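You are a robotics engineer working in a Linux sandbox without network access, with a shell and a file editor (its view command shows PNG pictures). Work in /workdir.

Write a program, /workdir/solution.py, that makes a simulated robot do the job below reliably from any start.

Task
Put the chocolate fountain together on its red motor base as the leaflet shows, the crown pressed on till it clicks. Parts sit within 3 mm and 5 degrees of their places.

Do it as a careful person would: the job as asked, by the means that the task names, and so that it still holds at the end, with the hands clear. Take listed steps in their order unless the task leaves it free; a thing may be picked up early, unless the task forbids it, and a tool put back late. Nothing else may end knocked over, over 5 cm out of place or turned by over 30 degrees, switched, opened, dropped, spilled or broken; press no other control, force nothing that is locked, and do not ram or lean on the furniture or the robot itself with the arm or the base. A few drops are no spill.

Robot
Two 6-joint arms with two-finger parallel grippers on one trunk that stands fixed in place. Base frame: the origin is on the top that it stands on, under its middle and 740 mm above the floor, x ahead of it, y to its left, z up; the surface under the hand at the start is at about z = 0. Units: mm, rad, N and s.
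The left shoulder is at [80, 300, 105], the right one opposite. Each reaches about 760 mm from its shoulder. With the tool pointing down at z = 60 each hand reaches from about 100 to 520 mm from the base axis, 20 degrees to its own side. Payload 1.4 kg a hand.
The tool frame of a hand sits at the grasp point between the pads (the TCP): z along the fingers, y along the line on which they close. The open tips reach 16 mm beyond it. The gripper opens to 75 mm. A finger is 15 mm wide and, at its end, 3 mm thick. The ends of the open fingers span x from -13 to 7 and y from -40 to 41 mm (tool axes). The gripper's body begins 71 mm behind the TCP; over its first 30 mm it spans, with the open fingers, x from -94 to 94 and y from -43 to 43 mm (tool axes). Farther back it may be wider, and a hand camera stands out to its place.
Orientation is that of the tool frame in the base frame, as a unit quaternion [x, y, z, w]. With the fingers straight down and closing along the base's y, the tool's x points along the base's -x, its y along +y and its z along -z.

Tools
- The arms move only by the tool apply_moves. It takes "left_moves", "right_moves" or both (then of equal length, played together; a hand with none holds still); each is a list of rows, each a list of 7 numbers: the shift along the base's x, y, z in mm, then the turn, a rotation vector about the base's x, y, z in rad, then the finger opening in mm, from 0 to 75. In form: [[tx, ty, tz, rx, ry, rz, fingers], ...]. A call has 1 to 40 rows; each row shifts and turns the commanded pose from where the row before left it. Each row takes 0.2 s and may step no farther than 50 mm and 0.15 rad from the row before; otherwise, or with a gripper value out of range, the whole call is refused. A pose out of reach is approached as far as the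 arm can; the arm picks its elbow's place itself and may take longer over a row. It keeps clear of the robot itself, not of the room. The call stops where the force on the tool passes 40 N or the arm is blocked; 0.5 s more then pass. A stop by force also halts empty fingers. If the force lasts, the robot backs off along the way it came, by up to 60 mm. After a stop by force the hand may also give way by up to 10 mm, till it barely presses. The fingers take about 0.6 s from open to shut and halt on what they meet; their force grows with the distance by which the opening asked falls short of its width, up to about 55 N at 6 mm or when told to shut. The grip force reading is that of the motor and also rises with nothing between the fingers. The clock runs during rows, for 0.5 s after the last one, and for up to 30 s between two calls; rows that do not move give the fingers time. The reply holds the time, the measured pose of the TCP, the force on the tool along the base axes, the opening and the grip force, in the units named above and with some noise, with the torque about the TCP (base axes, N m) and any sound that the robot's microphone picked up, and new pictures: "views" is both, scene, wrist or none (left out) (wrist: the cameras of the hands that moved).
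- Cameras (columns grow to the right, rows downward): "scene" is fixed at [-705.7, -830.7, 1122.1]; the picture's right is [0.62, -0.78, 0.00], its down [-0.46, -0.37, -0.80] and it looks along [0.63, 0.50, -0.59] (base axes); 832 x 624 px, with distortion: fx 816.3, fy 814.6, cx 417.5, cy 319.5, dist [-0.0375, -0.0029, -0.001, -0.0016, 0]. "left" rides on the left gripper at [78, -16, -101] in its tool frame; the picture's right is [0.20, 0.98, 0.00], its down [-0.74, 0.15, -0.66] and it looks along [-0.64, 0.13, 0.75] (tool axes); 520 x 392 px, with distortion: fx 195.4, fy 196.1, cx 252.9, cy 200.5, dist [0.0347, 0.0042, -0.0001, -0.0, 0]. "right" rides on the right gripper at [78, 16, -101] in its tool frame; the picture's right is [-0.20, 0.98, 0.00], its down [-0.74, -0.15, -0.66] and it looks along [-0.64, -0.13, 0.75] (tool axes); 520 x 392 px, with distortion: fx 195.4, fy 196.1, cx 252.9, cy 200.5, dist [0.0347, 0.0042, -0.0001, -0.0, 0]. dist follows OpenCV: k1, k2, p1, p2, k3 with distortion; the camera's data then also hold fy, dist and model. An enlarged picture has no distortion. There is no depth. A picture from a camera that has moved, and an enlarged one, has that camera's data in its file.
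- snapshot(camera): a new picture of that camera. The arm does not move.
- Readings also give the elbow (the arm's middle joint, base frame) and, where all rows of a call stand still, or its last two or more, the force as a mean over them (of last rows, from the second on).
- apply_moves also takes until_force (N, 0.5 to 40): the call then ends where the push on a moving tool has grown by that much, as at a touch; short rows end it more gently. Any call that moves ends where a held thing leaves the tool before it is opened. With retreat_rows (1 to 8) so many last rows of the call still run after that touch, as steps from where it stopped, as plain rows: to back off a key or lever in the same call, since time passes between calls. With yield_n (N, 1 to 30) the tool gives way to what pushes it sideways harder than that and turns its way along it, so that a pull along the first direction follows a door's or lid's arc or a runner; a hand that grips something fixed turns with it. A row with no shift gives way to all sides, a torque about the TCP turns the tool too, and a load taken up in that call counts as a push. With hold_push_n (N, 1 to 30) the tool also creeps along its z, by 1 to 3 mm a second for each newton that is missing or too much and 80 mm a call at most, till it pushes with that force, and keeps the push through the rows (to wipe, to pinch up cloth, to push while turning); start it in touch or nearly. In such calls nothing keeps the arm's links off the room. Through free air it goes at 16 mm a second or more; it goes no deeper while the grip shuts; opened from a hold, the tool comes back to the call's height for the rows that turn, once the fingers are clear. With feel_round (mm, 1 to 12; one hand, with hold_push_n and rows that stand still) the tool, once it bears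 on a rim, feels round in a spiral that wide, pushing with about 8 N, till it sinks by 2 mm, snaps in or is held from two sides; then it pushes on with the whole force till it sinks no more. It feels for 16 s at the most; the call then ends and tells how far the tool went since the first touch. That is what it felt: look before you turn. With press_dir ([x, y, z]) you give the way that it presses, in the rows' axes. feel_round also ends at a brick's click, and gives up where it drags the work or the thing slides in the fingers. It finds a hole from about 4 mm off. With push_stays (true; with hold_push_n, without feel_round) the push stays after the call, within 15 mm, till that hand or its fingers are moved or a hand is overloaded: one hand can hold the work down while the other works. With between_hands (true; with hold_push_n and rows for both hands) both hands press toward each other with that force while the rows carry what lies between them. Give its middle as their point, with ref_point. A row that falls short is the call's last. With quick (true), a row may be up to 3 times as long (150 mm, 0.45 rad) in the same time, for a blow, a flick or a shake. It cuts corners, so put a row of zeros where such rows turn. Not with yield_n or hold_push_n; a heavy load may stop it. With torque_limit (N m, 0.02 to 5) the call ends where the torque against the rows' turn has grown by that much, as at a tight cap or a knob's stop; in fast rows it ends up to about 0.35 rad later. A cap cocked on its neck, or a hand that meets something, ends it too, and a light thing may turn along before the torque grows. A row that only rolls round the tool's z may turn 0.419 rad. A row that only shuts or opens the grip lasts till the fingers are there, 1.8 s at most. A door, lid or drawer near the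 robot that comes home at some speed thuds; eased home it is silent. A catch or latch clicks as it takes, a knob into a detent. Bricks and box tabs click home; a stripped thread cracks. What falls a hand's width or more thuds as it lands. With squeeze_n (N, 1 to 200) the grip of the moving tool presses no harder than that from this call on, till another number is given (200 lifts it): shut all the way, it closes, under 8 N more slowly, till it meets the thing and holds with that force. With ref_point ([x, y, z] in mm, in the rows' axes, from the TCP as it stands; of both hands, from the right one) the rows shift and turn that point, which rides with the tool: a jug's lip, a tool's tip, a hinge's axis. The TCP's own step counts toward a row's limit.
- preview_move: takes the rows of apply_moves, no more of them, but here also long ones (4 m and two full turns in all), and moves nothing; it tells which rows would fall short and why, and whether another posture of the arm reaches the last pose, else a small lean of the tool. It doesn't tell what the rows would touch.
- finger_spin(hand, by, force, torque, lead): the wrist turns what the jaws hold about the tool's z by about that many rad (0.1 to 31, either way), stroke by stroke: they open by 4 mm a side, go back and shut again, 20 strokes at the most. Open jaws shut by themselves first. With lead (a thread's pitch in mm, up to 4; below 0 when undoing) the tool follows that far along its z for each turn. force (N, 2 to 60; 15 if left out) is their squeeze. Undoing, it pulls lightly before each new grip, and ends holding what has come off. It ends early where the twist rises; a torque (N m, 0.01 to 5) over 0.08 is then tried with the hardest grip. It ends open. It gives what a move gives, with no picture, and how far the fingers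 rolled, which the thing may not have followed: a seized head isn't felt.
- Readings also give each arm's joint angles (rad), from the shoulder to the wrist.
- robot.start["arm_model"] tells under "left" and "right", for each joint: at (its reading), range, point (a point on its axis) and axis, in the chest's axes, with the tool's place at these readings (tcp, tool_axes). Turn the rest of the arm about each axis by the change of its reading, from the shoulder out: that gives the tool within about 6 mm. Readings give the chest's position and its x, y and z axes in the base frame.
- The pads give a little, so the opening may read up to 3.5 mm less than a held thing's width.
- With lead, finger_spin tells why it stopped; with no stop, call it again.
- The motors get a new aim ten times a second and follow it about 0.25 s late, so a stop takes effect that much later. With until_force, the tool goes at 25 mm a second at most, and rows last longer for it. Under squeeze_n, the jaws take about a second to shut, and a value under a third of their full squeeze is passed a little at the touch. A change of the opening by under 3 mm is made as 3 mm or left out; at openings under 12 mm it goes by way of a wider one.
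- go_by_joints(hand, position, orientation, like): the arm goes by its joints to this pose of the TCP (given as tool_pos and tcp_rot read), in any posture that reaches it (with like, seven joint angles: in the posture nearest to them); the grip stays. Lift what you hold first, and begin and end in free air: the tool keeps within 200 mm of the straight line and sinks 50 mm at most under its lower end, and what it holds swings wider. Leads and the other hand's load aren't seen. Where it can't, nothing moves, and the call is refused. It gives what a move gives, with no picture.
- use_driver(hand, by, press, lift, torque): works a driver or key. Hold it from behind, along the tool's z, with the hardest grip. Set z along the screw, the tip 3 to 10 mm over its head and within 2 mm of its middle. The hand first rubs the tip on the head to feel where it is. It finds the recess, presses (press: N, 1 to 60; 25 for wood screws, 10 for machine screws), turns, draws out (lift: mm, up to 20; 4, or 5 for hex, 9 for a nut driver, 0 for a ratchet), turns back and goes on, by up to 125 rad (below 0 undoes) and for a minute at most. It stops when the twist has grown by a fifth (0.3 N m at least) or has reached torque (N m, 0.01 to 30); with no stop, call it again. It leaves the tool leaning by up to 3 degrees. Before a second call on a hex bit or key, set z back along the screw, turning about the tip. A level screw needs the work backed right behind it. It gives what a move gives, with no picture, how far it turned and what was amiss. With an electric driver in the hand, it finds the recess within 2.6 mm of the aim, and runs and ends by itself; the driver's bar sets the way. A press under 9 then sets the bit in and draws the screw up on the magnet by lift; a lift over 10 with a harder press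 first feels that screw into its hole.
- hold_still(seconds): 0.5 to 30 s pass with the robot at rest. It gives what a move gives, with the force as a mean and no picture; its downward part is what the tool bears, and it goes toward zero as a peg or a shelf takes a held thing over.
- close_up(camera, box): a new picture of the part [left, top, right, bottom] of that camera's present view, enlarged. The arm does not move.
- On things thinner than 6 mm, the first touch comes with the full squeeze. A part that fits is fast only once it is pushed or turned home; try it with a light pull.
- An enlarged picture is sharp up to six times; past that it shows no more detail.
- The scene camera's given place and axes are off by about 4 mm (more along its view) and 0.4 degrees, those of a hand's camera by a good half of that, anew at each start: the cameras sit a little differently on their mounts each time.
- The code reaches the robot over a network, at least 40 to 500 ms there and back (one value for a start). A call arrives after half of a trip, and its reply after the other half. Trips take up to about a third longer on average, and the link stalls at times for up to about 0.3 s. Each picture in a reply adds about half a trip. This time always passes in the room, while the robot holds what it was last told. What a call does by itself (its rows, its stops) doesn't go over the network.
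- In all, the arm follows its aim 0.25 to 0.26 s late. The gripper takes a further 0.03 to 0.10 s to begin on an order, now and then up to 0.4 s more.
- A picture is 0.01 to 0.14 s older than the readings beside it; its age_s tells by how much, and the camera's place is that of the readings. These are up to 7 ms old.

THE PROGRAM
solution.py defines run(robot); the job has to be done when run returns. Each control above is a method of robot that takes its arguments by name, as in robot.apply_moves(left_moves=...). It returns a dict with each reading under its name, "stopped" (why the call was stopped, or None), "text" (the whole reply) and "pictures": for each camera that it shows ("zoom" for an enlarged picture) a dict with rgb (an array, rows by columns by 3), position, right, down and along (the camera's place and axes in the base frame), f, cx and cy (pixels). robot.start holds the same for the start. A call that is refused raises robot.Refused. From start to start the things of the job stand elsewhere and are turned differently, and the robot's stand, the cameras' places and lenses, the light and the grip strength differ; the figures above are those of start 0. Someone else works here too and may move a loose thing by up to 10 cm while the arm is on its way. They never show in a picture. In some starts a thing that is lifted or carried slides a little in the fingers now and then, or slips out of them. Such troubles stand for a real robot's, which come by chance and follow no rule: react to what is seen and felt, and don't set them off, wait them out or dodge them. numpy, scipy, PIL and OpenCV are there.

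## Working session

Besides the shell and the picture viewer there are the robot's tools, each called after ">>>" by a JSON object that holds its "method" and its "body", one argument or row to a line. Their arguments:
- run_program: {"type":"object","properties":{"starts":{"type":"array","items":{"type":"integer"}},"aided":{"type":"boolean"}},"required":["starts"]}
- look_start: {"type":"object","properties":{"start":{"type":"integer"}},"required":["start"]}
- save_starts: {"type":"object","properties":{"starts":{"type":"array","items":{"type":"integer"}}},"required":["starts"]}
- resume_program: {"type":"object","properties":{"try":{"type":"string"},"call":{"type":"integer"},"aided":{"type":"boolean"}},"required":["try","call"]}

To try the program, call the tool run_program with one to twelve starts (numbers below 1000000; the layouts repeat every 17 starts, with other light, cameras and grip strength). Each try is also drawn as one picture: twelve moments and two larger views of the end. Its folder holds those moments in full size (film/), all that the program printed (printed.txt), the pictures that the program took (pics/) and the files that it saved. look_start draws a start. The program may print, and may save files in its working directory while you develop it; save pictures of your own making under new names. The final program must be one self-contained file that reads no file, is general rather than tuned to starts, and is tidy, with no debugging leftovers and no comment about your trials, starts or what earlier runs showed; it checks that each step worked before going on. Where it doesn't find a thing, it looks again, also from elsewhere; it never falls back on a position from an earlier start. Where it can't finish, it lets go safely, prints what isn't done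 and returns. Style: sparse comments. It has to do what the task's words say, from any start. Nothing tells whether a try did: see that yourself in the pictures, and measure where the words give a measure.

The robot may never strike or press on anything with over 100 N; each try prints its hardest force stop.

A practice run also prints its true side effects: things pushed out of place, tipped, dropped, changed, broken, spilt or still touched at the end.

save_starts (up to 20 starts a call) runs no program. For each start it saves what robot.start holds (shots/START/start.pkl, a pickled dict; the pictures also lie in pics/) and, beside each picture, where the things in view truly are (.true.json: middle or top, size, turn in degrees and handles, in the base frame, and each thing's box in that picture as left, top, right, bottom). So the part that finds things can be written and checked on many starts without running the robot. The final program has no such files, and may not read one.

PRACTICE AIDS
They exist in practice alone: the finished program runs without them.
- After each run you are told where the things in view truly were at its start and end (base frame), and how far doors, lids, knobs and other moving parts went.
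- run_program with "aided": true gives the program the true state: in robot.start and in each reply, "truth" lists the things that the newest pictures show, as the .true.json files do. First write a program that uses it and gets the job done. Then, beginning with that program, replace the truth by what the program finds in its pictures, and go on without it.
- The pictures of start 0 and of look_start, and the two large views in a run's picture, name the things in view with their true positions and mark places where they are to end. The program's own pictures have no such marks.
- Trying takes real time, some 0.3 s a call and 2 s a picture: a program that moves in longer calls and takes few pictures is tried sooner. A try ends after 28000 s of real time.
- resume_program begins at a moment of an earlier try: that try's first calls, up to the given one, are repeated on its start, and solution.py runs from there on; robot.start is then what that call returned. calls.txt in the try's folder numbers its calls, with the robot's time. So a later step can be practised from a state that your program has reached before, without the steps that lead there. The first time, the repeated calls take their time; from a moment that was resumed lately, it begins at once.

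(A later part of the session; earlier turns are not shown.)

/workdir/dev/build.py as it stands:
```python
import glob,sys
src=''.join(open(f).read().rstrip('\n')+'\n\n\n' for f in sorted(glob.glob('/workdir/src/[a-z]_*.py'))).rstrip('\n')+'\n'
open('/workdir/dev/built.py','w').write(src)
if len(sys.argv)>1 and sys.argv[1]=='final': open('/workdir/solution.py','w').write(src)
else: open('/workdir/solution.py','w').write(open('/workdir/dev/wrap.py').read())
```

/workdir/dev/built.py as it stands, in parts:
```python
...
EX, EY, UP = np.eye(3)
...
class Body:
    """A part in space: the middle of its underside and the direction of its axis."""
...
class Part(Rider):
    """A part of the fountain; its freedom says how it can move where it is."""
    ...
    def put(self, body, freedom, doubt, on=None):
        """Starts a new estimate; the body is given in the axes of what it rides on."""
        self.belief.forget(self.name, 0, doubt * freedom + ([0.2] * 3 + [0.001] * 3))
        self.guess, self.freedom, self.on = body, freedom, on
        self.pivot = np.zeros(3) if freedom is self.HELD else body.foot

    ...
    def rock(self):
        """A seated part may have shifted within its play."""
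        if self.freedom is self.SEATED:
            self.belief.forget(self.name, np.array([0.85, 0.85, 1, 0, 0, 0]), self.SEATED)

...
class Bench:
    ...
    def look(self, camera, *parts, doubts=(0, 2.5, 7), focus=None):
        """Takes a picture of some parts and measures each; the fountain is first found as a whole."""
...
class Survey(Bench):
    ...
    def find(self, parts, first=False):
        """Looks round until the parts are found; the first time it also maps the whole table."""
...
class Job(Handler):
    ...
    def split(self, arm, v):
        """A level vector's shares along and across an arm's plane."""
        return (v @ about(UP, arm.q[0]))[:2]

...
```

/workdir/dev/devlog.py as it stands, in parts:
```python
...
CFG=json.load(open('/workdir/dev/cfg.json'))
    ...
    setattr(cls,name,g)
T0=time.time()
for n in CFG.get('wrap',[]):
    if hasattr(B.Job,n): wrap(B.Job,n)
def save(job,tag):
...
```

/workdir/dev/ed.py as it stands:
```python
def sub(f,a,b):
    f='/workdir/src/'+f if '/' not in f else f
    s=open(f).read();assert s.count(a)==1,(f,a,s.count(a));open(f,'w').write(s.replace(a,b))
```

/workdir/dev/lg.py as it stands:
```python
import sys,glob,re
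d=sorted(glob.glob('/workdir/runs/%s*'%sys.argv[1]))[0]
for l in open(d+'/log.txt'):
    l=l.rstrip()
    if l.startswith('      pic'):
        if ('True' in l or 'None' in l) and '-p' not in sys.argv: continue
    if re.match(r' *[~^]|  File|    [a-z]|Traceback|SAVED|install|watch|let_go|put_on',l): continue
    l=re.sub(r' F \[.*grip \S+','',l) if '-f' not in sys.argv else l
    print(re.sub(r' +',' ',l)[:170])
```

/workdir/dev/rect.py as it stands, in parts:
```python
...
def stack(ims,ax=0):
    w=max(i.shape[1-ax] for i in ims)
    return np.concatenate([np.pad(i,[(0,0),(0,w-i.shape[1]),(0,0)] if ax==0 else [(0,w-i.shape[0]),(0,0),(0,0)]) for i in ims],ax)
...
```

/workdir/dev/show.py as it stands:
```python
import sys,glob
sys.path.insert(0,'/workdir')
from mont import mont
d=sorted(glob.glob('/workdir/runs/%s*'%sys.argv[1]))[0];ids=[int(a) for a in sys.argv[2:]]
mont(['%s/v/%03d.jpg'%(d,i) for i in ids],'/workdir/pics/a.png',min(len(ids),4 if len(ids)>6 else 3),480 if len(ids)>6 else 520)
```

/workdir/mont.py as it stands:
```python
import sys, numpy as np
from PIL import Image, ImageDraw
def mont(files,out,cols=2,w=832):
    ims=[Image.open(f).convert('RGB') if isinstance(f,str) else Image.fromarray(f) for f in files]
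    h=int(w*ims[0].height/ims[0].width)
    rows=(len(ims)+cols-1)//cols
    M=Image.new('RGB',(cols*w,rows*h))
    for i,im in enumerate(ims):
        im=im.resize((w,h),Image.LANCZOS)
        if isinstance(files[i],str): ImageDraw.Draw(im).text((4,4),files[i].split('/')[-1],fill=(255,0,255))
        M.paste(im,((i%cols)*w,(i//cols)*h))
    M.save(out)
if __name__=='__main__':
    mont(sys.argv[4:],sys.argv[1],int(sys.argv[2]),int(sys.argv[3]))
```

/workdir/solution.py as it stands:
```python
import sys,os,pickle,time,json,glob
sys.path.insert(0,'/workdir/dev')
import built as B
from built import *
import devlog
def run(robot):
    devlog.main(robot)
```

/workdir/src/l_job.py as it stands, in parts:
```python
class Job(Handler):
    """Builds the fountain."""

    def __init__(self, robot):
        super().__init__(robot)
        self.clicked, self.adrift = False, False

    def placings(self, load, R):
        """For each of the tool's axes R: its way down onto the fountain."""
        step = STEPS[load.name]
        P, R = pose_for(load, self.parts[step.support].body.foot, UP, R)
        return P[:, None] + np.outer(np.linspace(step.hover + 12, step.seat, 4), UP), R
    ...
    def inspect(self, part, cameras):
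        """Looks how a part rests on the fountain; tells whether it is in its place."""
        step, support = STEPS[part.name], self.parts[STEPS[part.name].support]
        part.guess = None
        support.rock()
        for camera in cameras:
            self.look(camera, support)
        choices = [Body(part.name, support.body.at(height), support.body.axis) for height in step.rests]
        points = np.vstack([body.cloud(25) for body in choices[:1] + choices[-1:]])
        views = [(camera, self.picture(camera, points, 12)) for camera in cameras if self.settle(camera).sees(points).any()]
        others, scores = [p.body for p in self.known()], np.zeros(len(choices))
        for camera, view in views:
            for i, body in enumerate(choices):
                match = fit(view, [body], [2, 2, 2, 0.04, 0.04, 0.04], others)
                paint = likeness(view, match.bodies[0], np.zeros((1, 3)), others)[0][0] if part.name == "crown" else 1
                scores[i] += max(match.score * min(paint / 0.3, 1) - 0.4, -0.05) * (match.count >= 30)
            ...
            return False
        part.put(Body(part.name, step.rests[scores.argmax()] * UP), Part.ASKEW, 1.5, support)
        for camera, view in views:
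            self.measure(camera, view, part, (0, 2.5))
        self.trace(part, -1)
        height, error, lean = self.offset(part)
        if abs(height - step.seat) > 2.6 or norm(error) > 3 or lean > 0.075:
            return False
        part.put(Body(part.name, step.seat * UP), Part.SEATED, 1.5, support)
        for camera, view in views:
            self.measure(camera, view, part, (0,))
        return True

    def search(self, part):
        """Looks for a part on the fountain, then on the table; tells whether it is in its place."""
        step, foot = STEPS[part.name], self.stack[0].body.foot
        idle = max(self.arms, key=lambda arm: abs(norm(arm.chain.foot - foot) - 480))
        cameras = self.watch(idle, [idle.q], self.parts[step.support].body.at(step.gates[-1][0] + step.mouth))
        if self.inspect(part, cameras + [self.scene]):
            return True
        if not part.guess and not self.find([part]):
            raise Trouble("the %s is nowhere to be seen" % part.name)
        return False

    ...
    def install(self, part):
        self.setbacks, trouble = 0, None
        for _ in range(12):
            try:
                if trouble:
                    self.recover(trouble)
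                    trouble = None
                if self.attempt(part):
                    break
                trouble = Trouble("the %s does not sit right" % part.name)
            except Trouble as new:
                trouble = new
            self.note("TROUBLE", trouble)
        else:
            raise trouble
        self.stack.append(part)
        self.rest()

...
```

```bash
cd /workdir && python dev/lg.py 035_start3 | head -70
```

```text
find call 2 t2
 pic2 call7 left crown False 0.48 n38 s0 [ 0. -0.1 -0.3]
FOUND base [215. 11.] basin [230. 270.] tower [417. -93.] large [ 163. -164.] medium [ 296. -352.] small [ 513. -298.] auger [444. 290.] crown [ 413. -363.] call 21
take left basin 20 call 22 t52
 basin call43 h 110.5 err [-0.5 0.2] lean 0.5 -> 101.0 [108.0, 146.0] 0
 basin call44 h 95.9 err [-0.1 -0.3] lean 0.3 -> -101.0 [93.0, 132.0] 0
 basin call50 h 95.5 err [-0.1 -0.3] lean 0.4 -> 88.0 [93.0, 132.0] 0
 basin call54 h 91.0 err [-0.2 -1.8] lean 0.4 -> 88.0 [89.0, 127.0] 0
 basin call58 h 88.8 err [-1.1 -1.5] lean 0.4 -> 88.0 [87.0, 125.0] 0
 basin call62 h 88.9 err [-1.1 -1.3] lean 0.4 -> 88.0 [87.0, 125.0] 0
 basin call66 h 88.6 err [-1. -1.3] lean 0.4 -> 88.0 [87.0, 125.0] 0
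 basin call70 h 90.2 err [-0.2 -0.7] lean 0.2 -> 88.0 [88.0, 126.0] 0
 basin call71 h 84.6 err [ 0.5 -1.5] lean 0.3 -> -88.0 [83.0, 120.0] 0
 basin call75 h 67.4 err [ 0.5 -1.3] lean 0.1 -> 0.0 [66.0, 103.0] 0
 pic46 call78 right base False 0.33 n429 s3 [0.1 0.1 0.1] | 0.38 n426 s3 [ 0.2 -0. 0.8] | 0.38 n426 s3 [ 0.2 -0. 0.8]
 pic47 call79 left base False 0.11 n449 s1 [-0.5 -0.6 -0.1] | 0.11 n446 s0 [-0.7 -0.4 -0.1] | 0.19 n458 s10 [12.3 -8.7 4. ]
NOTE basin [-0.15, -0.15, -0.15] call 83
NOTE TROUBLE the basin does not sit right call 83
recover call 83 t147
search basin call 87 t157
 pic49 call89 right base False 0.13 n407 s4 [-1.1 -2.4 -2.6] | 0.15 n408 s9 [-1.5 -2. -4.4] | 0.36 n364 s13 [-21.7 6.1 2.9]
 pic50 call90 scene base False 0.45 n794 s25 [-4.4 0.8 14.7] | 0.46 n796 s24 [-4.4 0.8 14.9] | 0.46 n796 s24 [-4.4 0.8 14.9]
NOTE basin [-0.1, -0.1, -0.1] call 92
find call 92 t169
 pic52 call96 left base* False 0.46 n516 s1 [-0.6 0.7 -1.8]
 pic52 call96 left base False 0.23 n149 s6 [-2.9 -2.7 -0.1]
 pic52 call96 left crown False 0.43 n38 s0 [ 0.1 -0.1 -0.2]
 pic54 call99 left base* False 0.46 n391 s1 [ 0.4 -0.2 -0.2]
 pic54 call99 left base False 0.18 n92 s2 [-0.8 -1.6 0.9]
 pic56 call104 right base False 0.15 n151 s0 [-0. 0.1 0.2]
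 pic57 call105 scene base False 0.47 n142 s1 [-0.9 0.2 2.8]
 pic60 call111 scene base False 0.49 n166 s1 [-1.1 0.3 3.7]
 pic61 call113 left base* False 0.45 n425 s0 [-0.7 0.3 -0.1]
 pic61 call113 left base False 0.23 n128 s3 [-1.2 -2.7 1.6]
 pic62 call114 scene base False 0.39 n144 s1 [-0.8 0.2 2.6]
 pic63 call116 left base* False 0.41 n516 s2 [ 1.3 0. -1.1]
 pic63 call116 left base False 0.13 n135 s0 [-0.4 0.3 -0.3]
 pic63 call116 left large False 0.42 n176 s1 [ 1.9 0.5 -0.6]
 pic66 call125 right base False 0.19 n110 s0 [-0.1 0.1 -0. ]
 pic68 call128 right base False 0.16 n134 s0 [ 0.1 -0.2 0.2]
NOTE TROUBLE the basin is nowhere to be seen call 135
recover call 135 t289
search basin call 135 t289
 pic71 call137 right base False 0.08 n403 s1 [-0.3 -0.4 0.2] | 0.08 n403 s1 [-0.3 -0.5 0.3] | 0.36 n351 s14 [-21.9 7.7 3.1]
 pic72 call138 scene base False 0.45 n794 s27 [-4.5 0.8 14.7] | 0.46 n794 s24 [-4.4 0.7 15. ] | 0.46 n794 s24 [-4.4 0.7 15. ]
NOTE basin [-0.1, -0.02, -0.05] call 140
find call 140 t301
 pic74 call144 left base* False 0.45 n522 s1 [-0.8 -0.8 -0.7]
 pic74 call144 left base False 0.22 n154 s7 [-3. -3.2 0.5]
 pic74 call144 left crown False 0.38 n38 s0 [ 0.1 -0.1 -0.1]
 pic76 call147 left base* False 0.44 n390 s0 [ 0.7 -0.3 0.3]
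 pic76 call147 left base False 0.16 n99 s1 [-0.2 -0.8 0.6]
 pic78 call152 right base False 0.15 n148 s0 [-0.1 0. 0.1]
 pic79 call153 scene base False 0.47 n149 s1 [-0.9 0.2 2.9]
 pic83 call161 left base* False 0.45 n424 s0 [-0.8 0. 0.4]
 pic83 call161 left base False 0.22 n126 s5 [-1.6 -3.2 1.7]
 pic84 call162 scene base False 0.41 n144 s1 [-0.8 0.2 2.7]
 pic85 call164 left base* False 0.41 n519 s1 [ 1.3 -0. -0.7]
 pic85 call164 left base False 0.13 n139 s1 [-1. 0.5 -0.7]
 pic85 call164 left large False 0.42 n176 s1 [ 2. 0.3 -0.1]
 pic88 call173 right base False 0.16 n108 s0 [-0.2 -0. 0.1]
 pic90 call176 right base False 0.13 n131 s0 [-0.1 -0.1 0.1]
NOTE TROUBLE the basin is nowhere to be seen call 183
recover call 183 t422
search basin call 183 t422
 pic93 call185 right base False 0.10 n397 s2 [0.2 1.6 2. ] | 0.10 n397 s2 [0.2 1.7 2. ] | 0.35 n368 s16 [-23.4 6.6 5. ]
 pic94 call186 scene base False 0.46 n794 s27 [-4.5 0.8 14.6] | 0.46 n794 s24 [-4.4 0.7 14.9] | 0.46 n794 s24 [-4.4 0.7 14.9]
NOTE basin [-0.08, -0.07, -0.1] call 188
find call 188 t433
 pic96 call192 left base* False 0.46 n518 s0 [-0.1 -0.7 -0.2]Traceback (most recent call last):
  File "/workdir/dev/lg.py", line 9, in <module>
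    print(re.sub(r' +',' ',l)[:170])
    ~~~~~^^^^^^^^^^^^^^^^^^^^^^^^^^^
BrokenPipeError: [Errno 32] Broken pipe
```

```bash
cd /workdir && python dev/lg.py 035_start5 | grep -v "^ pic" | cut -c1-110 | awk '!/^ (basin|tower|large|medium|small) call/' | head -90
```

```text
find call 2 t2
FOUND base [301. 205.] basin [311. 480.] tower [427. 62.] large [237. 11.] medium [ 202. -169.] small [494. -6
take left basin 30 call 47 t145
NOTE basin [0.88, -0.15, -0.15] call 96
take right tower 50 call 99 t235
NOTE tower [0.79, -0.09, 0.01] call 175
take left large 48 call 179 t359
NOTE large [1.07, -0.1, -0.15, -0.15] call 245
take left medium 42 call 248 t466
NOTE medium [0.96, -0.15, -0.15] call 297
take left small 42 call 299 t551
NOTE small [1.14, -0.15] call 337
take left auger 90 call 340 t624
 auger call364 h 166.6 err [-3.3 -0.3] lean 0.4 -> 154.0 [234.0, 395.0] 2
 auger call368 h 156.8 err [-2.6 -1.1] lean 0.2 -> 154.0 [225.0, 386.0] 2
 auger call372 h 153.5 err [-1.1 -3.3] lean 1.5 -> 154.0 [223.0, 384.0] 2
 auger call375 h 158.4 err [-1. 0.] lean 0.3 -> 154.0 [227.0, 387.0] 1
 auger call376 h 154.4 err [0.7 0.4] lean 1.6 -> -154.0 [223.0, 383.0] 1
 auger call380 h 155.5 err [-4. -2.7] lean 1.9 -> 154.0 [225.0, 386.0] 1
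 auger call384 h 160.0 err [-0.7 0.5] lean 0.8 -> 154.0 [228.0, 389.0] 0
 auger call385 h 147.0 err [-0.4 1.2] lean 0.4 -> -154.0 [216.0, 376.0] 0
 auger call392 h 115.5 err [-0.5 1.2] lean 0.6 -> 1.0 [185.0, 345.0] 0
 auger call397 h 79.8 err [-1. -1.3] lean 0.6 -> 1.0 [150.0, 310.0] 0
 auger call402 h 42.7 err [-1.3 -0.3] lean 0.7 -> 1.0 [113.0, 273.0] 0
 auger call408 h 27.3 err [-1.4 0.5] lean 0.8 -> 0.0 [98.0, 258.0] 1
 auger call413 h 30.1 err [-0.6 -0.8] lean 1.3 -> 1.0 [100.0, 260.0] 1
 auger call415 h 23.8 err [ 0.2 -0.1] lean 0.2 -> 2.0 [93.0, 253.0] 1
 auger call419 h 19.1 err [ 4. -1.4] lean 1.3 -> 0.0 [88.0, 249.0] 2
NOTE auger [0.61, 0.2] call 427
 auger call427 h 17.8 err [-1.4 -0.4] lean 0.5 -> -1.0 [88.0, 248.0] 0
take left crown 42 call 430 t775
 crown call457 h 188.8 err [ 0.2 -0.6] lean 0.5 -> 169.4 [258.0, 278.0] 0
 crown call461 h 172.3 err [-1.5 -1.3] lean 0.3 -> 169.4 [241.0, 261.0] 0
 crown call465 h 168.8 err [ 1.5 -0.9] lean 0.4 -> 169.4 [237.0, 258.0] 1
 crown call469 h 173.7 err [-1.6 -1.1] lean 0.5 -> 169.4 [242.0, 262.0] 0
 crown call470 h 163.2 err [-1.8 -1.5] lean 0.4 -> -169.4 [232.0, 252.0] 1
 crown call476 h 162.8 err [-1.7 -1.4] lean 0.7 -> 154.0 [231.0, 252.0] 1
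 crown call480 h 157.1 err [-0.7 -0.5] lean 0.4 -> 154.0 [226.0, 247.0] 0
 crown call484 h 156.3 err [ 0.1 -0. ] lean 0.2 -> 154.0 [225.0, 245.0] 0
 crown call485 h 154.1 err [1.5 0.1] lean 1.8 -> -154.0 [223.0, 244.0] 2
 crown call489 h 154.1 err [1.1 0.3] lean 0.3 -> 154.0 [223.0, 243.0] 0
 crown call493 h 158.7 err [-1.3 0.7] lean 0.2 -> 154.0 [228.0, 248.0] 0
 crown call497 h 159.0 err [-0.7 0.2] lean 0.4 -> 154.0 [228.0, 248.0] 0
 crown call501 h 156.8 err [-1.2 0.6] lean 0.4 -> 154.0 [226.0, 246.0] 0
 crown call505 h 155.3 err [-2.3 0.2] lean 0.6 -> 154.0 [225.0, 245.0] 0
 crown call509 h 155.0 err [-1.8 0.2] lean 0.4 -> 154.0 [224.0, 244.0] 0
 crown call510 h 149.4 err [-1.1 0.5] lean 0.7 -> -154.0 [218.0, 239.0] 1
 crown call514 h 147.0 err [ 1.7 -0.1] lean 1.3 -> 0.0 [215.0, 236.0] 1
 crown call516 h 145.6 err [ 0.2 -0.9] lean 1.0 -> 4.0 [215.0, 236.0] 1
 crown call517 h 142.5 err [ 0.2 -1.7] lean 0.4 -> 8.0 [215.0, 236.0] 1
 crown call518 h 140.6 err [-1.3 -1.5] lean 0.4 -> 12.0 [214.0, 236.0] 1
 SOUND 519 snap
 crown call519 h 139.0 err [-2.2 -2.6] lean 0.6 -> 16.0 [214.0, 234.0] 1
NOTE crown [0.75, -0.15, 0.55] call 528
 crown call528 h 145.0 err [0.2 0.4] lean 0.4 -> -1.0 [214.0, 234.0] 0
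```

```bash
cd /workdir && python dev/lg.py 035_start3 -p | grep -A14 "call75 h" | cut -c1-200; python dev/show.py 035_start3 44 45 46 47 48 50
```

```text
 basin call75 h 67.4 err [ 0.5 -1.3] lean 0.1 -> 0.0 [66.0, 103.0] 0
 pic46 call78 right base False 0.33 n429 s3 [0.1 0.1 0.1] | 0.38 n426 s3 [ 0.2 -0. 0.8] | 0.38 n426 s3 [ 0.2 -0. 0.8]
 pic47 call79 left base False 0.11 n449 s1 [-0.5 -0.6 -0.1] | 0.11 n446 s0 [-0.7 -0.4 -0.1] | 0.19 n458 s10 [12.3 -8.7 4. ]
 pic48 call80 scene base True 0.42 n358 s0 [ 0.1 -0. -0.3] | 0.42 n358 s0 [ 0.2 -0.1 -0.7] | 0.80 n308 s29 [14.7 -3.3 13.8]
NOTE basin [-0.15, -0.15, -0.15] call 83
NOTE TROUBLE the basin does not sit right call 83
recover call 83 t147
search basin call 87 t157
 pic49 call89 right base False 0.13 n407 s4 [-1.1 -2.4 -2.6] | 0.15 n408 s9 [-1.5 -2. -4.4] | 0.36 n364 s13 [-21.7 6.1 2.9]
 pic50 call90 scene base False 0.45 n794 s25 [-4.4 0.8 14.7] | 0.46 n796 s24 [-4.4 0.8 14.9] | 0.46 n796 s24 [-4.4 0.8 14.9]
NOTE basin [-0.1, -0.1, -0.1] call 92
find call 92 t169
 pic51 call94 scene base* True 0.77 n1069 s0 [-0.1 0.1 0.5]
 pic51 call94 scene base True 0.50 n166 s1 [-1.1 0.3 3.6]
 pic51 call94 scene large True 0.86 n257 s0 [-0.1 0.2 0.6]
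```

View /workdir/pics/a.png

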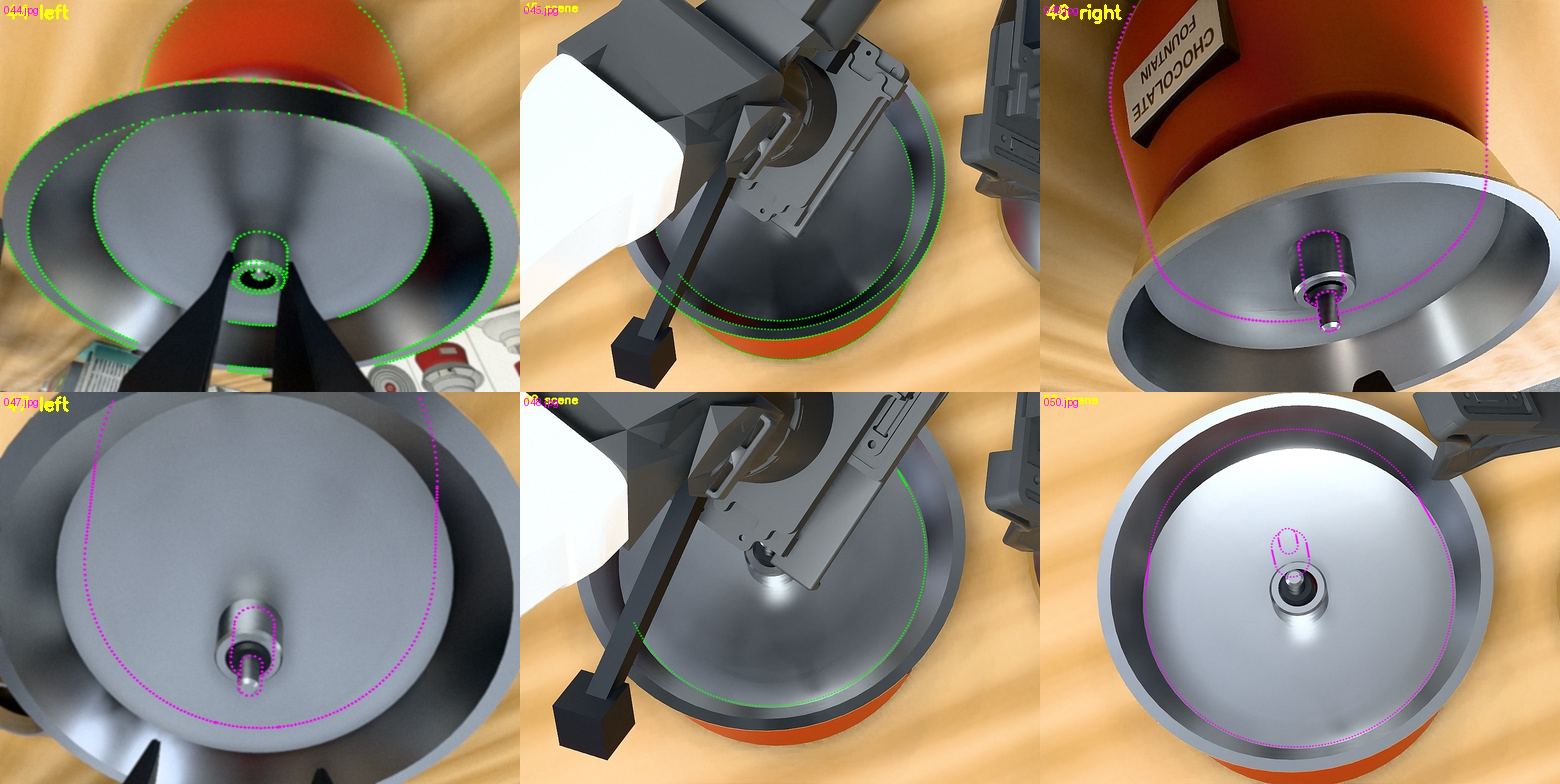

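```bash
cd /workdir/dev && python - <<'EOF'
from ed import sub
sub('l_job.py','''        part.guess = None
        support.rock()
        for camera in cameras:
            self.look(camera, support)
''','''        part.put(Body(part.name, step.seat * UP), Part.SEATED, 1.5, support)
        support.rock()
        for camera in cameras:
            self.look(camera, support, doubts=(0,))
        part.guess = None
''')
sub('l_job.py','''        if not part.guess and not self.find([part]):
            raise''','''        if not part.guess and not self.find([part]):
            self.adrift = bool(self.stack[1:])
            raise''')
sub('l_job.py','''        for _ in range(12):
            try:''','''        for _ in range(self.ATTEMPTS):
            try:''')
sub('l_job.py','''    """Builds the fountain."""
''','''    """Builds the fountain."""
    ATTEMPTS = 12
''')
sub('/workdir/dev/devlog.py','''T0=time.time()
''','''T0=time.time()
B.Job.ATTEMPTS=CFG.get('attempts',5)
''')
EOF
cd ..; python dev/build.py
```

```text
(no output)
```

>>> {"method": "run_program", "body": {
  "starts": [3,0,1,2,7,10],
  "aided": true
}}

```text
start 3: the program ran to its end; ended at 778 s after 547 calls; force stops 0; side effects: none; picture: runs/036_start3/film.png
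truly, at the start (base frame, mm): fountain motor base middle [211.0, 12.0, 51.0], turned 1.0 degrees; fountain basin middle [227.0, 270.0, 19.0], turned -90.0 degrees; fountain tower middle [413.0, -91.0, 77.0], turned -48.0 degrees; large fountain tier middle [159.0, -162.0, 17.0], turned -151.0 degrees; medium fountain tier middle [291.0, -350.0, 17.0], turned 37.0 degrees; small fountain tier middle [507.0, -297.0, 17.0], turned -107.0 degrees; fountain auger middle [441.0, 290.0, 11.0], turned -11.0 degrees; fountain crown middle [408.0, -361.0, 10.0], turned -14.0 degrees; black filter foam middle [425.0, -485.0, 45.0], turned -90.0 degrees; filter grid middle [285.0, -466.0, 50.0], turned -90.0 degrees; filter grid middle [285.0, -511.0, 50.0], turned -90.0 degrees; drip stand middle [285.0, -515.0, 13.0], turned -90.0 degrees; blue filter foam middle [425.0, -575.0, 45.0], turned -90.0 degrees; filter impeller middle [285.0, -559.0, 27.0], turned -90.0 degrees; chocolate fountain leaflet middle [622.0, 50.0, 133.0], turned -86.0 degrees; carbon cartridge middle [425.0, -660.0, 45.0], turned -90.0 degrees
truly, at the end (base frame, mm): fountain motor base middle [211.0, 12.0, 51.0], turned 1.0 degrees; fountain basin middle [211.0, 12.0, 85.0], turned -178.0 degrees; large fountain tier middle [212.0, 11.0, 130.0], turned 169.0 degrees; medium fountain tier middle [212.0, 12.0, 162.0], turned 133.0 degrees; small fountain tier middle [212.0, 12.0, 192.0], turned -43.0 degrees; fountain auger middle [211.0, 13.0, 168.0], turned -43.0 degrees; fountain crown middle [212.0, 12.0, 224.0], turned 51.0 degrees; filter grid middle [285.0, -466.0, 50.0], turned -90.0 degrees; filter grid middle [285.0, -511.0, 50.0], turned -90.0 degrees; filter impeller middle [285.0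, -559.0, 27.0], turned -90.0 degrees; drip stand middle [285.0, -515.0, 13.0], turned -90.0 degrees; black filter foam middle [425.0, -485.0, 45.0], turned -90.0 degrees; blue filter foam middle [425.0, -575.0, 45.0], turned -90.0 degrees; carbon cartridge middle [425.0, -660.0, 45.0], turned -90.0 degrees; filter case middle [285.0, -740.0, 60.0], turned -90.0 degrees
DONE

start 0: the program ran to its end; ended at 1108 s after 811 calls; force stops 0; side effects: none; picture: runs/036_start0/film.png
truly, at the start (base frame, mm): fountain motor base middle [421.0, 123.0, 51.0], turned 3.0 degrees; fountain basin middle [263.0, 355.0, 19.0], turned 56.0 degrees; fountain tower middle [249.0, 188.0, 77.0], turned 126.0 degrees; large fountain tier middle [222.0, -20.0, 17.0], turned 34.0 degrees; medium fountain tier middle [294.0, -258.0, 17.0], turned 140.0 degrees; small fountain tier middle [371.0, -41.0, 17.0], turned 116.0 degrees; fountain auger middle [477.0, 298.0, 11.0], turned 7.0 degrees; fountain crown middle [577.0, -210.0, 10.0], turned 4.0 degrees; black filter foam middle [425.0, -385.0, 45.0], turned -90.0 degrees; filter grid middle [285.0, -366.0, 50.0], turned -90.0 degrees; filter grid middle [285.0, -411.0, 50.0], turned -90.0 degrees; drip stand middle [285.0, -415.0, 13.0], turned -90.0 degrees; blue filter foam middle [425.0, -475.0, 45.0], turned -90.0 degrees; filter impeller middle [285.0, -459.0, 27.0], turned -90.0 degrees; chocolate fountain leaflet middle [624.0, 145.0, 133.0], turned -91.0 degrees; carbon cartridge middle [425.0, -560.0, 45.0], turned -90.0 degrees
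truly, at the end (base frame, mm): fountain motor base middle [421.0, 123.0, 51.0], turned 3.0 degrees; fountain basin middle [422.0, 123.0, 85.0], turned -4.0 degrees; fountain tower middle [422.0, 123.0, 146.0], turned 107.0 degrees; large fountain tier middle [422.0, 123.0, 130.0], turned 74.0 degrees; medium fountain tier middle [422.0, 123.0, 162.0], turned -179.0 degrees; small fountain tier middle [422.0, 123.0, 192.0], turned 115.0 degrees; fountain auger middle [421.0, 123.0, 168.0], turned -20.0 degrees; fountain crown middle [422.0, 123.0, 224.0], turned 44.0 degrees; filter grid middle [285.0, -411.0, 50.0], turned -90.0 degrees; filter grid middle [285.0, -366.0, 50.0], turned -90.0 degrees; filter impeller middle [285.0, -459.0, 27.0], turned -90.0 degrees; drip stand middle [285.0, -415.0, 13.0], turned -90.0 degrees; blue filter foam middle [425.0, -475.0, 45.0], turned -90.0 degrees; black filter foam middle [425.0, -385.0, 45.0], turned -90.0 degrees; carbon cartridge middle [425.0, -560.0, 45.0], turned -90.0 degrees; filter case middle [285.0, -640.0, 60.0], turned -90.0 degrees
DONE

start 1: the program ran to its end; ended at 929 s after 554 calls; force stops 0; side effects: none; picture: runs/036_start1/film.png
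truly, at the start (base frame, mm): fountain motor base middle [306.0, 423.0, 51.0], turned -97.0 degrees; fountain basin middle [188.0, 643.0, 19.0], turned 29.0 degrees; fountain tower middle [466.0, 373.0, 77.0], turned 22.0 degrees; large fountain tier middle [359.0, 217.0, 17.0], turned -101.0 degrees; medium fountain tier middle [90.0, 121.0, 17.0], turned -155.0 degrees; small fountain tier middle [338.0, 84.0, 17.0], turned 72.0 degrees; fountain auger middle [387.0, 683.0, 11.0], turned -36.0 degrees; fountain crown middle [464.0, 252.0, 10.0], turned 89.0 degrees; carbon cartridge middle [425.0, -260.0, 45.0], turned -90.0 degrees; blue filter foam middle [425.0, -175.0, 45.0], turned -90.0 degrees; filter case middle [285.0, -340.0, 60.0], turned -90.0 degrees; filter lid middle [425.0, -455.0, 28.0], turned -90.0 degrees; black filter foam middle [425.0, -85.0, 45.0], turned -90.0 degrees; filter grid middle [285.0, -111.0, 50.0], turned -90.0 degrees; aquarium filter leaflet middle [631.0, -340.0, 133.0], turned -90.0 degrees; drip stand middle [285.0, -115.0, 13.0], turned -90.0 degrees
truly, at the end (base frame, mm): fountain motor base middle [306.0, 423.0, 51.0], turned -97.0 degrees; fountain basin middle [306.0, 423.0, 85.0], turned -12.0 degrees; fountain tower middle [305.0, 424.0, 146.0], turned 54.0 degrees; large fountain tier middle [305.0, 424.0, 130.0], turned -56.0 degrees; medium fountain tier middle [306.0, 424.0, 162.0], turned -105.0 degrees; small fountain tier middle [305.0, 424.0, 192.0], turned 132.0 degrees; fountain auger middle [306.0, 423.0, 168.0], turned 33.0 degrees; fountain crown middle [305.0, 424.0, 224.0], turned 121.0 degrees; filter case middle [285.0, -340.0, 60.0], turned -90.0 degrees; filter lid middle [425.0, -455.0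, 28.0], turned -90.0 degrees; carbon cartridge middle [425.0, -260.0, 45.0], turned -90.0 degrees; filter impeller middle [285.0, -159.0, 27.0], turned -90.0 degrees; blue filter foam middle [425.0, -175.0, 45.0], turned -90.0 degrees; filter grid middle [285.0, -111.0, 50.0], turned -90.0 degrees; aquarium filter leaflet middle [631.0, -340.0, 133.0], turned -90.0 degrees
DONE

start 2: the program ran to its end; ended at 786 s after 559 calls; force stops 0; side effects: none; picture: runs/036_start2/film.png
truly, at the start (base frame, mm): fountain motor base middle [387.0, 240.0, 51.0], turned -108.0 degrees; fountain basin middle [218.0, 485.0, 19.0], turned 122.0 degrees; fountain tower middle [334.0, 63.0, 77.0], turned 170.0 degrees; large fountain tier middle [198.0, 61.0, 17.0], turned 104.0 degrees; medium fountain tier middle [218.0, -104.0, 17.0], turned -7.0 degrees; small fountain tier middle [440.0, 49.0, 17.0], turned 155.0 degrees; fountain auger middle [454.0, 460.0, 11.0], turned 15.0 degrees; fountain crown middle [332.0, -148.0, 10.0], turned 56.0 degrees; black filter foam middle [425.0, -285.0, 45.0], turned -90.0 degrees; blue filter foam middle [425.0, -375.0, 45.0], turned -90.0 degrees; filter grid middle [285.0, -311.0, 50.0], turned -90.0 degrees; filter grid middle [285.0, -266.0, 50.0], turned -90.0 degrees; filter impeller middle [285.0, -359.0, 27.0], turned -90.0 degrees; drip stand middle [285.0, -315.0, 13.0], turned -90.0 degrees; carbon cartridge middle [425.0, -460.0, 45.0], turned -90.0 degrees; chocolate fountain leaflet middle [628.0, 273.0, 133.0], turned -87.0 degrees
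truly, at the end (base frame, mm): fountain motor base middle [387.0, 240.0, 51.0], turned -108.0 degrees; fountain basin middle [388.0, 240.0, 85.0], turned 72.0 degrees; fountain tower middle [387.0, 241.0, 146.0], turned -157.0 degrees; large fountain tier middle [388.0, 241.0, 130.0], turned 135.0 degrees; medium fountain tier middle [388.0, 241.0, 162.0], turned 53.0 degrees; small fountain tier middle [387.0, 241.0, 192.0], turned 165.0 degrees; fountain auger middle [388.0, 241.0, 168.0], turned 5.0 degrees; fountain crown middle [387.0, 241.0, 224.0], turned 107.0 degrees; filter case middle [285.0, -540.0, 60.0], turned -90.0 degrees; filter impeller middle [285.0, -359.0, 27.0], turned -90.0 degrees; filter grid middle [285.0, -311.0, 50.0], turned -90.0 degrees; carbon cartridge middle [425.0, -460.0, 45.0], turned -90.0 degrees; blue filter foam middle [425.0, -375.0, 45.0], turned -90.0 degrees; drip stand middle [285.0, -315.0, 13.0], turned -90.0 degrees; filter lid middle [425.0, -655.0, 28.0], turned -90.0 degrees; aquarium filter leaflet middle [631.0, -540.0, 133.0], turned -90.0 degrees
DONE

start 7: the program ran to its end; ended at 580 s after 484 calls; force stops 0; side effects: none; picture: runs/036_start7/film.png
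truly, at the start (base frame, mm): fountain motor base middle [320.0, -100.0, 51.0], turned -92.0 degrees; fountain basin middle [220.0, 108.0, 19.0], turned 25.0 degrees; fountain tower middle [302.0, -410.0, 77.0], turned -2.0 degrees; large fountain tier middle [377.0, -266.0, 17.0], turned 7.0 degrees; medium fountain tier middle [216.0, -299.0, 17.0], turned -5.0 degrees; small fountain tier middle [561.0, -336.0, 17.0], turned -58.0 degrees; fountain auger middle [455.0, 131.0, 11.0], turned 1.0 degrees; fountain crown middle [467.0, -135.0, 10.0], turned 13.0 degrees; black filter foam middle [425.0, -585.0, 45.0], turned -90.0 degrees; chocolate fountain leaflet middle [618.0, -23.0, 133.0], turned -87.0 degrees; drip stand middle [285.0, -615.0, 13.0], turned -90.0 degrees; blue filter foam middle [425.0, -675.0, 45.0], turned -90.0 degrees
truly, at the end (base frame, mm): fountain motor base middle [320.0, -100.0, 51.0], turned -92.0 degrees; fountain basin middle [320.0, -100.0, 85.0], turned -5.0 degrees; fountain tower middle [321.0, -100.0, 146.0], turned 58.0 degrees; large fountain tier middle [321.0, -99.0, 130.0], turned -4.0 degrees; medium fountain tier middle [321.0, -99.0, 162.0], turned 14.0 degrees; small fountain tier middle [320.0, -100.0, 192.0], turned -18.0 degrees; fountain auger middle [321.0, -100.0, 168.0], turned -53.0 degrees; fountain crown middle [321.0, -100.0, 224.0], turned -27.0 degrees; filter grid middle [285.0, -566.0, 50.0], turned -90.0 degrees; filter grid middle [285.0, -611.0, 50.0], turned -90.0 degrees; drip stand middle [285.0, -615.0, 13.0], turned -90.0 degrees; black filter foam middle [425.0, -585.0, 45.0], turned -90.0 degrees; filter impeller middle [285.0, -659.0, 27.0], turned -90.0 degrees; blue filter foam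 middle [425.0, -675.0, 45.0], turned -90.0 degrees; carbon cartridge middle [425.0, -760.0, 45.0], turned -90.0 degrees
DONE

start 10: the program ran to its end; ended at 995 s after 607 calls; force stops 0; side effects: none; picture: runs/036_start10/film.png
truly, at the start (base frame, mm): fountain motor base middle [209.0, 227.0, 51.0], turned -77.0 degrees; fountain basin middle [243.0, 477.0, 19.0], turned -93.0 degrees; fountain tower middle [175.0, -124.0, 77.0], turned -3.0 degrees; large fountain tier middle [428.0, 160.0, 17.0], turned 7.0 degrees; medium fountain tier middle [292.0, -92.0, 17.0], turned 94.0 degrees; small fountain tier middle [478.0, -29.0, 17.0], turned 109.0 degrees; fountain auger middle [392.0, 364.0, 11.0], turned -2.0 degrees; fountain crown middle [438.0, -179.0, 10.0], turned 62.0 degrees; black filter foam middle [425.0, -285.0, 45.0], turned -90.0 degrees; blue filter foam middle [425.0, -375.0, 45.0], turned -90.0 degrees; filter grid middle [285.0, -311.0, 50.0], turned -90.0 degrees; filter grid middle [285.0, -266.0, 50.0], turned -90.0 degrees; filter impeller middle [285.0, -359.0, 27.0], turned -90.0 degrees; drip stand middle [285.0, -315.0, 13.0], turned -90.0 degrees; carbon cartridge middle [425.0, -460.0, 45.0], turned -90.0 degrees; chocolate fountain leaflet middle [636.0, 291.0, 133.0], turned -89.0 degrees
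truly, at the end (base frame, mm): fountain motor base middle [209.0, 227.0, 51.0], turned -77.0 degrees; fountain basin middle [209.0, 228.0, 85.0], turned -133.0 degrees; fountain tower middle [209.0, 228.0, 146.0], turned 73.0 degrees; large fountain tier middle [210.0, 228.0, 130.0], turned 37.0 degrees; medium fountain tier middle [209.0, 229.0, 162.0], turned 143.0 degrees; small fountain tier middle [209.0, 228.0, 192.0], turned 177.0 degrees; fountain auger middle [209.0, 227.0, 168.0], turned 97.0 degrees; fountain crown middle [209.0, 228.0, 224.0], turned 95.0 degrees; filter case middle [285.0, -540.0, 60.0], turned -90.0 degrees; filter impeller middle [285.0, -359.0, 27.0], turned -90.0 degrees; filter grid middle [285.0, -311.0, 50.0], turned -90.0 degrees; carbon cartridge middle [425.0, -460.0, 45.0], turned -90.0 degrees; filter grid middle [285.0, -266.0, 50.0], turned -90.0 degrees; blue filter foam middle [425.0, -375.0, 45.0], turned -90.0 degrees; drip stand middle [285.0, -315.0, 13.0], turned -90.0 degrees; black filter foam middle [425.0, -285.0, 45.0], turned -90.0 degrees
DONE
```

```bash
cd /workdir && cat > dev/sm.py <<'EOF'
import sys,glob,re
for d in sorted(glob.glob('/workdir/runs/%s*'%sys.argv[1])):
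    out=[];n=0;last=None;fal=0
    for l in open(d+'/log.txt'):
        l=l.strip();w=l.split()
        if l.startswith('pic'): fal+=' False ' in l;continue
        if len(w)>1 and w[1].startswith('call') and w[2]=='h': n+=1;continue
        if l.startswith('take'): out.append('%s:%s%s@%s'%(w[2][:3],w[1][0],w[3],w[5]))
        elif l.startswith('set_down'): out.append('>')
        elif l.startswith('NOTE TROUBLE') or l.startswith('STOP') or l.startswith('SOUND') or 'Error' in l: out.append('['+l.replace('NOTE TROUBLE ','')[:70]+']')
        elif l.startswith('NOTE'): out.append('(%d%s)'%(n,' F%d'%fal if fal>2 else ''));n=fal=0
        elif l.startswith('find') or l.startswith('search'): out.append(w[0]);
        elif l.startswith('FOUND'): out.append('%d'%l.count('['));fal=0
    print(d.split('/')[-1],' '.join(out))
EOF
python dev/sm.py 036
```

```text
036_start0 find 8 bas:l20@47 (7) tow:r50@105 (7) lar:l48@155 (11) med:l48@220 (8) sma:l42@277 (11) aug:l-90@343 > aug:l80@377 (9) [the auger does not sit right call 447] aug:l90@451 (57 F18) cro:r35@622 > cro:l42@648 [SOUND 800 snap] (42 F3)
036_start1 find 8 bas:l30@22 (5) tow:l42@68 [the tower is not where it was expected call 81] search (1) find tow:l42@97 (7 F4) lar:l48@153 (12) med:r35@224 > med:l42@257 (8) sma:l42@308 (5) aug:l-70@353 > aug:l80@386 (9) search (1) find cro:l42@479 [SOUND 543 snap] (17)
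036_start10 find 8 bas:l30@22 (6) tow:l42@70 (12) [the tower does not sit right call 142] tow:r50@145 (2) lar:r54@177 (12) med:l42@234 (12) sma:l42@302 [the small is not where it was expected call 307] search (1) find sma:l48@317 [STOP 335 stopped in row 6 (left hand): the held thing left the tool; t] [the small is not where it was expected call 335] search (0) find sma:r54@345 (7) aug:l90@393 > aug:r80@420 [the base is not where it was expected call 438] > aug:r80@457 (9) cro:l42@518 [SOUND 597 snap] (20)
036_start2 find 8 bas:l20@22 (7) tow:l42@74 (19) lar:l48@164 (11) med:l42@227 (8) sma:l42@283 (12) aug:l90@352 > aug:l90@386 (10) search (1) find cro:l42@471 [SOUND 548 snap] (18)
036_start3 find 8 bas:l20@22 (10) tow:r42@86 [STOP 97 stopped in row 5 (right hand): the held thing left the tool; t] [the tower is not where it was expected call 97] search (1) find tow:r42@108 (17) lar:l44@201 (11) med:r42@265 (11) sma:r42@326 (11) aug:l90@390 (9) cro:r42@454 [SOUND 536 snap] (20)
036_start7 find 8 bas:r30@22 (7) tow:r42@78 (9) lar:r48@134 (11) med:l48@204 (10) sma:r42@267 (5) aug:l90@310 (11) cro:r35@389 > cro:r42@415 [SOUND 473 snap] (15 F3)
```

```bash
cd /workdir && python dev/lg.py 036_start0 | awk '/take left auger 80/,/take right crown/' | cut -c1-120 | head -100
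```

```text
take left auger 80 call 377 t817
 auger call407 h 165.9 err [-1.9 -0.7] lean 0.7 -> 154.0 [235.0, 395.0] 1
 auger call411 h 156.2 err [-0.1 0.8] lean 0.4 -> 154.0 [226.0, 386.0] 0
 auger call412 h 147.0 err [-0.7 1.1] lean 0.3 -> -154.0 [216.0, 376.0] 0
 auger call419 h 116.4 err [-1. 0.6] lean 0.3 -> 1.0 [186.0, 346.0] 0
 auger call424 h 80.2 err [-1.4 -0.6] lean 0.1 -> 1.0 [149.0, 310.0] 0
 auger call429 h 44.0 err [ 0.9 -0.1] lean 0.1 -> 1.0 [113.0, 274.0] 0
 auger call435 h 25.8 err [-2.8 -0.4] lean 0.6 -> 0.0 [95.0, 255.0] 1
 auger call439 h 23.8 err [-2. -0.5] lean 0.3 -> 0.0 [94.0, 254.0] 1
NOTE auger [1.19, 0.45] call 447
 auger call447 h 21.0 err [-4.8 -3. ] lean 2.0 -> -1.0 [88.0, 248.0] 0
NOTE TROUBLE the auger does not sit right call 447
recover call 447 t941
take left auger 90 call 451 t950
 auger call472 h 28.7 err [-3.8 -5.4] lean 1.5 -> 0.0 [88.0, 249.0] 3
 auger call474 h 28.6 err [-3.8 -5.3] lean 1.5 -> 1.0 [88.0, 249.0] 3
 auger call476 h 28.6 err [-2.7 -5. ] lean 1.5 -> 2.0 [88.0, 249.0] 3
 auger call478 h 28.5 err [-3.4 -4.3] lean 1.4 -> 3.0 [88.0, 249.0] 3
 auger call480 h 28.6 err [-4.9 -5.4] lean 1.1 -> 4.0 [88.0, 249.0] 4
 auger call482 h 28.5 err [-2.8 -5.1] lean 1.2 -> 5.0 [88.0, 249.0] 3
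 pic276 call483 right tower False 0.38 n130 s0 [-0.1 -0.2 0.1]
 pic278 call485 scene tower False 0.33 n37 s0 [ 0.2 -0.1 -0.1]
 auger call487 h 29.1 err [-2.7 -4.3] lean 1.6 -> 6.0 [88.0, 249.0] 3
 auger call489 h 29.1 err [-1.6 -6.1] lean 1.2 -> 7.0 [88.0, 249.0] 3
 auger call491 h 29.1 err [-0.7 -5.1] lean 1.2 -> 8.0 [88.0, 249.0] 2
 auger call493 h 28.7 err [-2.4 -4.5] lean 1.5 -> 9.0 [88.0, 249.0] 3
 auger call495 h 28.9 err [-0.1 -6. ] lean 1.3 -> 10.0 [88.0, 249.0] 2
 auger call497 h 29.0 err [-3.1 -4.1] lean 1.2 -> 11.0 [88.0, 249.0] 3
 pic279 call498 right tower False 0.39 n132 s0 [-0.4 -0.1 -0. ]
 pic281 call500 scene tower False 0.37 n45 s1 [ 0.6 0.6 -1.1]
 auger call502 h 28.6 err [-2.7 -5.5] lean 1.1 -> 12.0 [88.0, 249.0] 3
 auger call504 h 29.4 err [-2.2 -5. ] lean 1.0 -> 13.0 [88.0, 249.0] 3
 auger call506 h 29.1 err [-3.9 -4.4] lean 1.1 -> 14.0 [88.0, 249.0] 3
 auger call508 h 29.1 err [-1.4 -5.4] lean 1.1 -> 15.0 [88.0, 249.0] 3
 auger call510 h 28.9 err [-1.3 -4.1] lean 1.3 -> 16.0 [88.0, 249.0] 3
 auger call512 h 28.6 err [-3.6 -4.4] lean 1.3 -> 17.0 [88.0, 249.0] 3
 pic282 call513 right tower False 0.42 n131 s1 [-0.6 -0.1 0.1]
 pic284 call515 scene tower False 0.40 n38 s0 [ 0.1 0.5 -0.4]
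 auger call517 h 29.5 err [-2.9 -3.5] lean 1.2 -> 18.0 [88.0, 249.0] 2
 auger call519 h 29.3 err [-3.2 -3.8] lean 1.2 -> 19.0 [88.0, 249.0] 2
 auger call521 h 29.7 err [-3.3 -5.2] lean 1.2 -> 20.0 [88.0, 249.0] 2
 auger call523 h 29.2 err [-1.1 -4.4] lean 1.3 -> 21.0 [88.0, 249.0] 2
 auger call525 h 29.4 err [-5.2 -4.6] lean 1.2 -> 22.0 [88.0, 249.0] 3
 auger call527 h 29.4 err [-1.7 -4.9] lean 1.2 -> 23.0 [88.0, 249.0] 2
 auger call532 h 28.3 err [-2. -1.6] lean 0.9 -> 24.0 [88.0, 248.0] 1
 auger call534 h 28.4 err [-3.7 -2. ] lean 0.7 -> 25.0 [88.0, 249.0] 2
 auger call536 h 28.7 err [-1. -1.] lean 1.0 -> 26.0 [88.0, 248.0] 1
 auger call538 h 28.4 err [-3.1 -0.9] lean 0.8 -> 27.0 [88.0, 249.0] 1
 auger call540 h 28.7 err [-1. -2.8] lean 0.6 -> 28.0 [88.0, 248.0] 1
 auger call542 h 28.4 err [-0.8 -2.2] lean 0.9 -> 29.0 [88.0, 248.0] 1
 auger call547 h 28.5 err [-2.3 -2.6] lean 0.7 -> 30.0 [88.0, 248.0] 1
 auger call549 h 28.7 err [-1.6 -2.9] lean 1.0 -> 31.0 [88.0, 248.0] 1
 auger call551 h 28.8 err [-3.4 -2.6] lean 1.0 -> 32.0 [88.0, 249.0] 1
 auger call553 h 28.8 err [-2.4 -2.9] lean 0.9 -> 33.0 [88.0, 248.0] 1
 auger call555 h 28.8 err [-2.1 -1.1] lean 1.0 -> 34.0 [88.0, 248.0] 1
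 auger call557 h 28.8 err [-3.8 -1.9] lean 0.8 -> 35.0 [88.0, 249.0] 1
 auger call562 h 28.4 err [-1.2 -3.7] lean 0.8 -> 36.0 [88.0, 248.0] 1
 auger call564 h 28.3 err [-1. -1.3] lean 1.0 -> 37.0 [88.0, 248.0] 1
 auger call566 h 28.4 err [-3.6 -0.8] lean 1.2 -> 38.0 [88.0, 249.0] 1
 auger call568 h 28.3 err [-0.8 -1.2] lean 0.9 -> 39.0 [88.0, 248.0] 1
 auger call570 h 28.3 err [-2.9 -1.3] lean 1.0 -> 40.0 [88.0, 248.0] 1
 auger call572 h 28.5 err [-2.2 -1.7] lean 0.8 -> 41.0 [88.0, 248.0] 1
 pic294 call573 right auger False 0.40 n30 s1 [ 0.3 -0.2 0.4] | 0.61 n28 s2 [ 4.1 -2.1 0.4]
 auger call577 h 28.5 err [-0.6 -1.4] lean 0.4 -> 42.0 [88.0, 248.0] 0
 auger call579 h 28.4 err [-3.1 -0.9] lean 0.9 -> 43.0 [88.0, 248.0] 1
 auger call581 h 28.6 err [-1.9 -3.2] lean 0.7 -> 44.0 [88.0, 248.0] 1
 auger call583 h 28.5 err [-1.5 -2. ] lean 1.0 -> 45.0 [88.0, 248.0] 1
 auger call585 h 28.4 err [-3.1 -3.6] lean 0.6 -> 46.0 [88.0, 248.0] 1
 auger call587 h 28.7 err [-1.7 -1.6] lean 0.8 -> 47.0 [88.0, 248.0] 1
 auger call592 h 28.7 err [-5.6 -6.1] lean 1.6 -> 48.0 [87.0, 249.0] 7
 auger call594 h 28.8 err [-3.3 -7.4] lean 1.2 -> 49.0 [87.0, 249.0] 6
 auger call596 h 29.1 err [-2.4 -6. ] lean 1.3 -> 50.0 [88.0, 249.0] 6
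 auger call598 h 28.7 err [-6.5 -6. ] lean 1.4 -> 51.0 [87.0, 249.0] 8
 auger call600 h 29.1 err [-1.8 -6.3] lean 1.5 -> 52.0 [88.0, 249.0] 6
 auger call602 h 28.9 err [-5. -7.] lean 1.2 -> 53.0 [87.0, 249.0] 7
 pic300 call603 right tower False 0.26 n137 s2 [-0.2 0.3 -0. ]
 pic301 call604 left base* False 0.26 n619 s4 [ 0.3 -1.1 2. ] | 0.32 n654 s30 [-9.1 2.2 0.1] | 0.35 n661 s10 [-12.4 2.2 
 pic301 call604 left tower False 0.36 n70 s11 [-1.1 -1.2 -4. ]
 pic302 call605 scene base* False 0.48 n1662 s1 [ 1. 0.8 -0.6] | 0.48 n1661 s1 [ 1. 0.8 -0.6] | 0.48 n1660 s0 [ 1. 0.8 -
 pic302 call605 scene tower False 0.23 n34 s0 [-0.1 -0.1 0.1]
 auger call607 h 24.5 err [ -6.8 -16.2] lean 1.9 -> 54.0 [91.0, 253.0] 7
 pic303 call608 right tower False 0.26 n134 s2 [-0.1 0.4 -0.3]
 pic303 call608 right auger False 0.31 n71 s2 [-0.7 0.2 -0.8] | 0.40 n83 s4 [ 4.4 -3.1 -3.3] | 0.36 n79 s1 [-9.4 4.4 -0.
 pic304 call609 left base* False 0.22 n636 s8 [-1.2 -1. 1.5] | 0.23 n651 s4 [-3.8 -0.8 1. ] | 0.34 n785 s9 [-12.9 0.6 0.
 pic304 call609 left auger False 0.25 n63 s1 [ 0.8 0.8 -0.6] | 0.33 n63 s3 [-1.5 1.2 0.1] | 0.39 n46 s2 [7.7 0.9 6.3]
 pic305 call610 scene base* False 0.48 n1667 s1 [ 1. 0.9 -0.7] | 0.48 n1668 s1 [ 1. 0.9 -0.6] | 0.48 n1667 s1 [ 1. 0.9 -
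 pic305 call610 scene tower False 0.17 n43 s0 [-0.4 -0.4 0.4]
 auger call611 h 23.6 err [ -5.4 -14.5] lean 2.0 -> 0.0 [89.0, 251.0] 7
NOTE auger [1.24, 0.38] call 619
 auger call619 h 19.1 err [-0.4 -0.2] lean 0.5 -> -1.0 [88.0, 248.0] 0
take right crown 35 call 622 t1438
```

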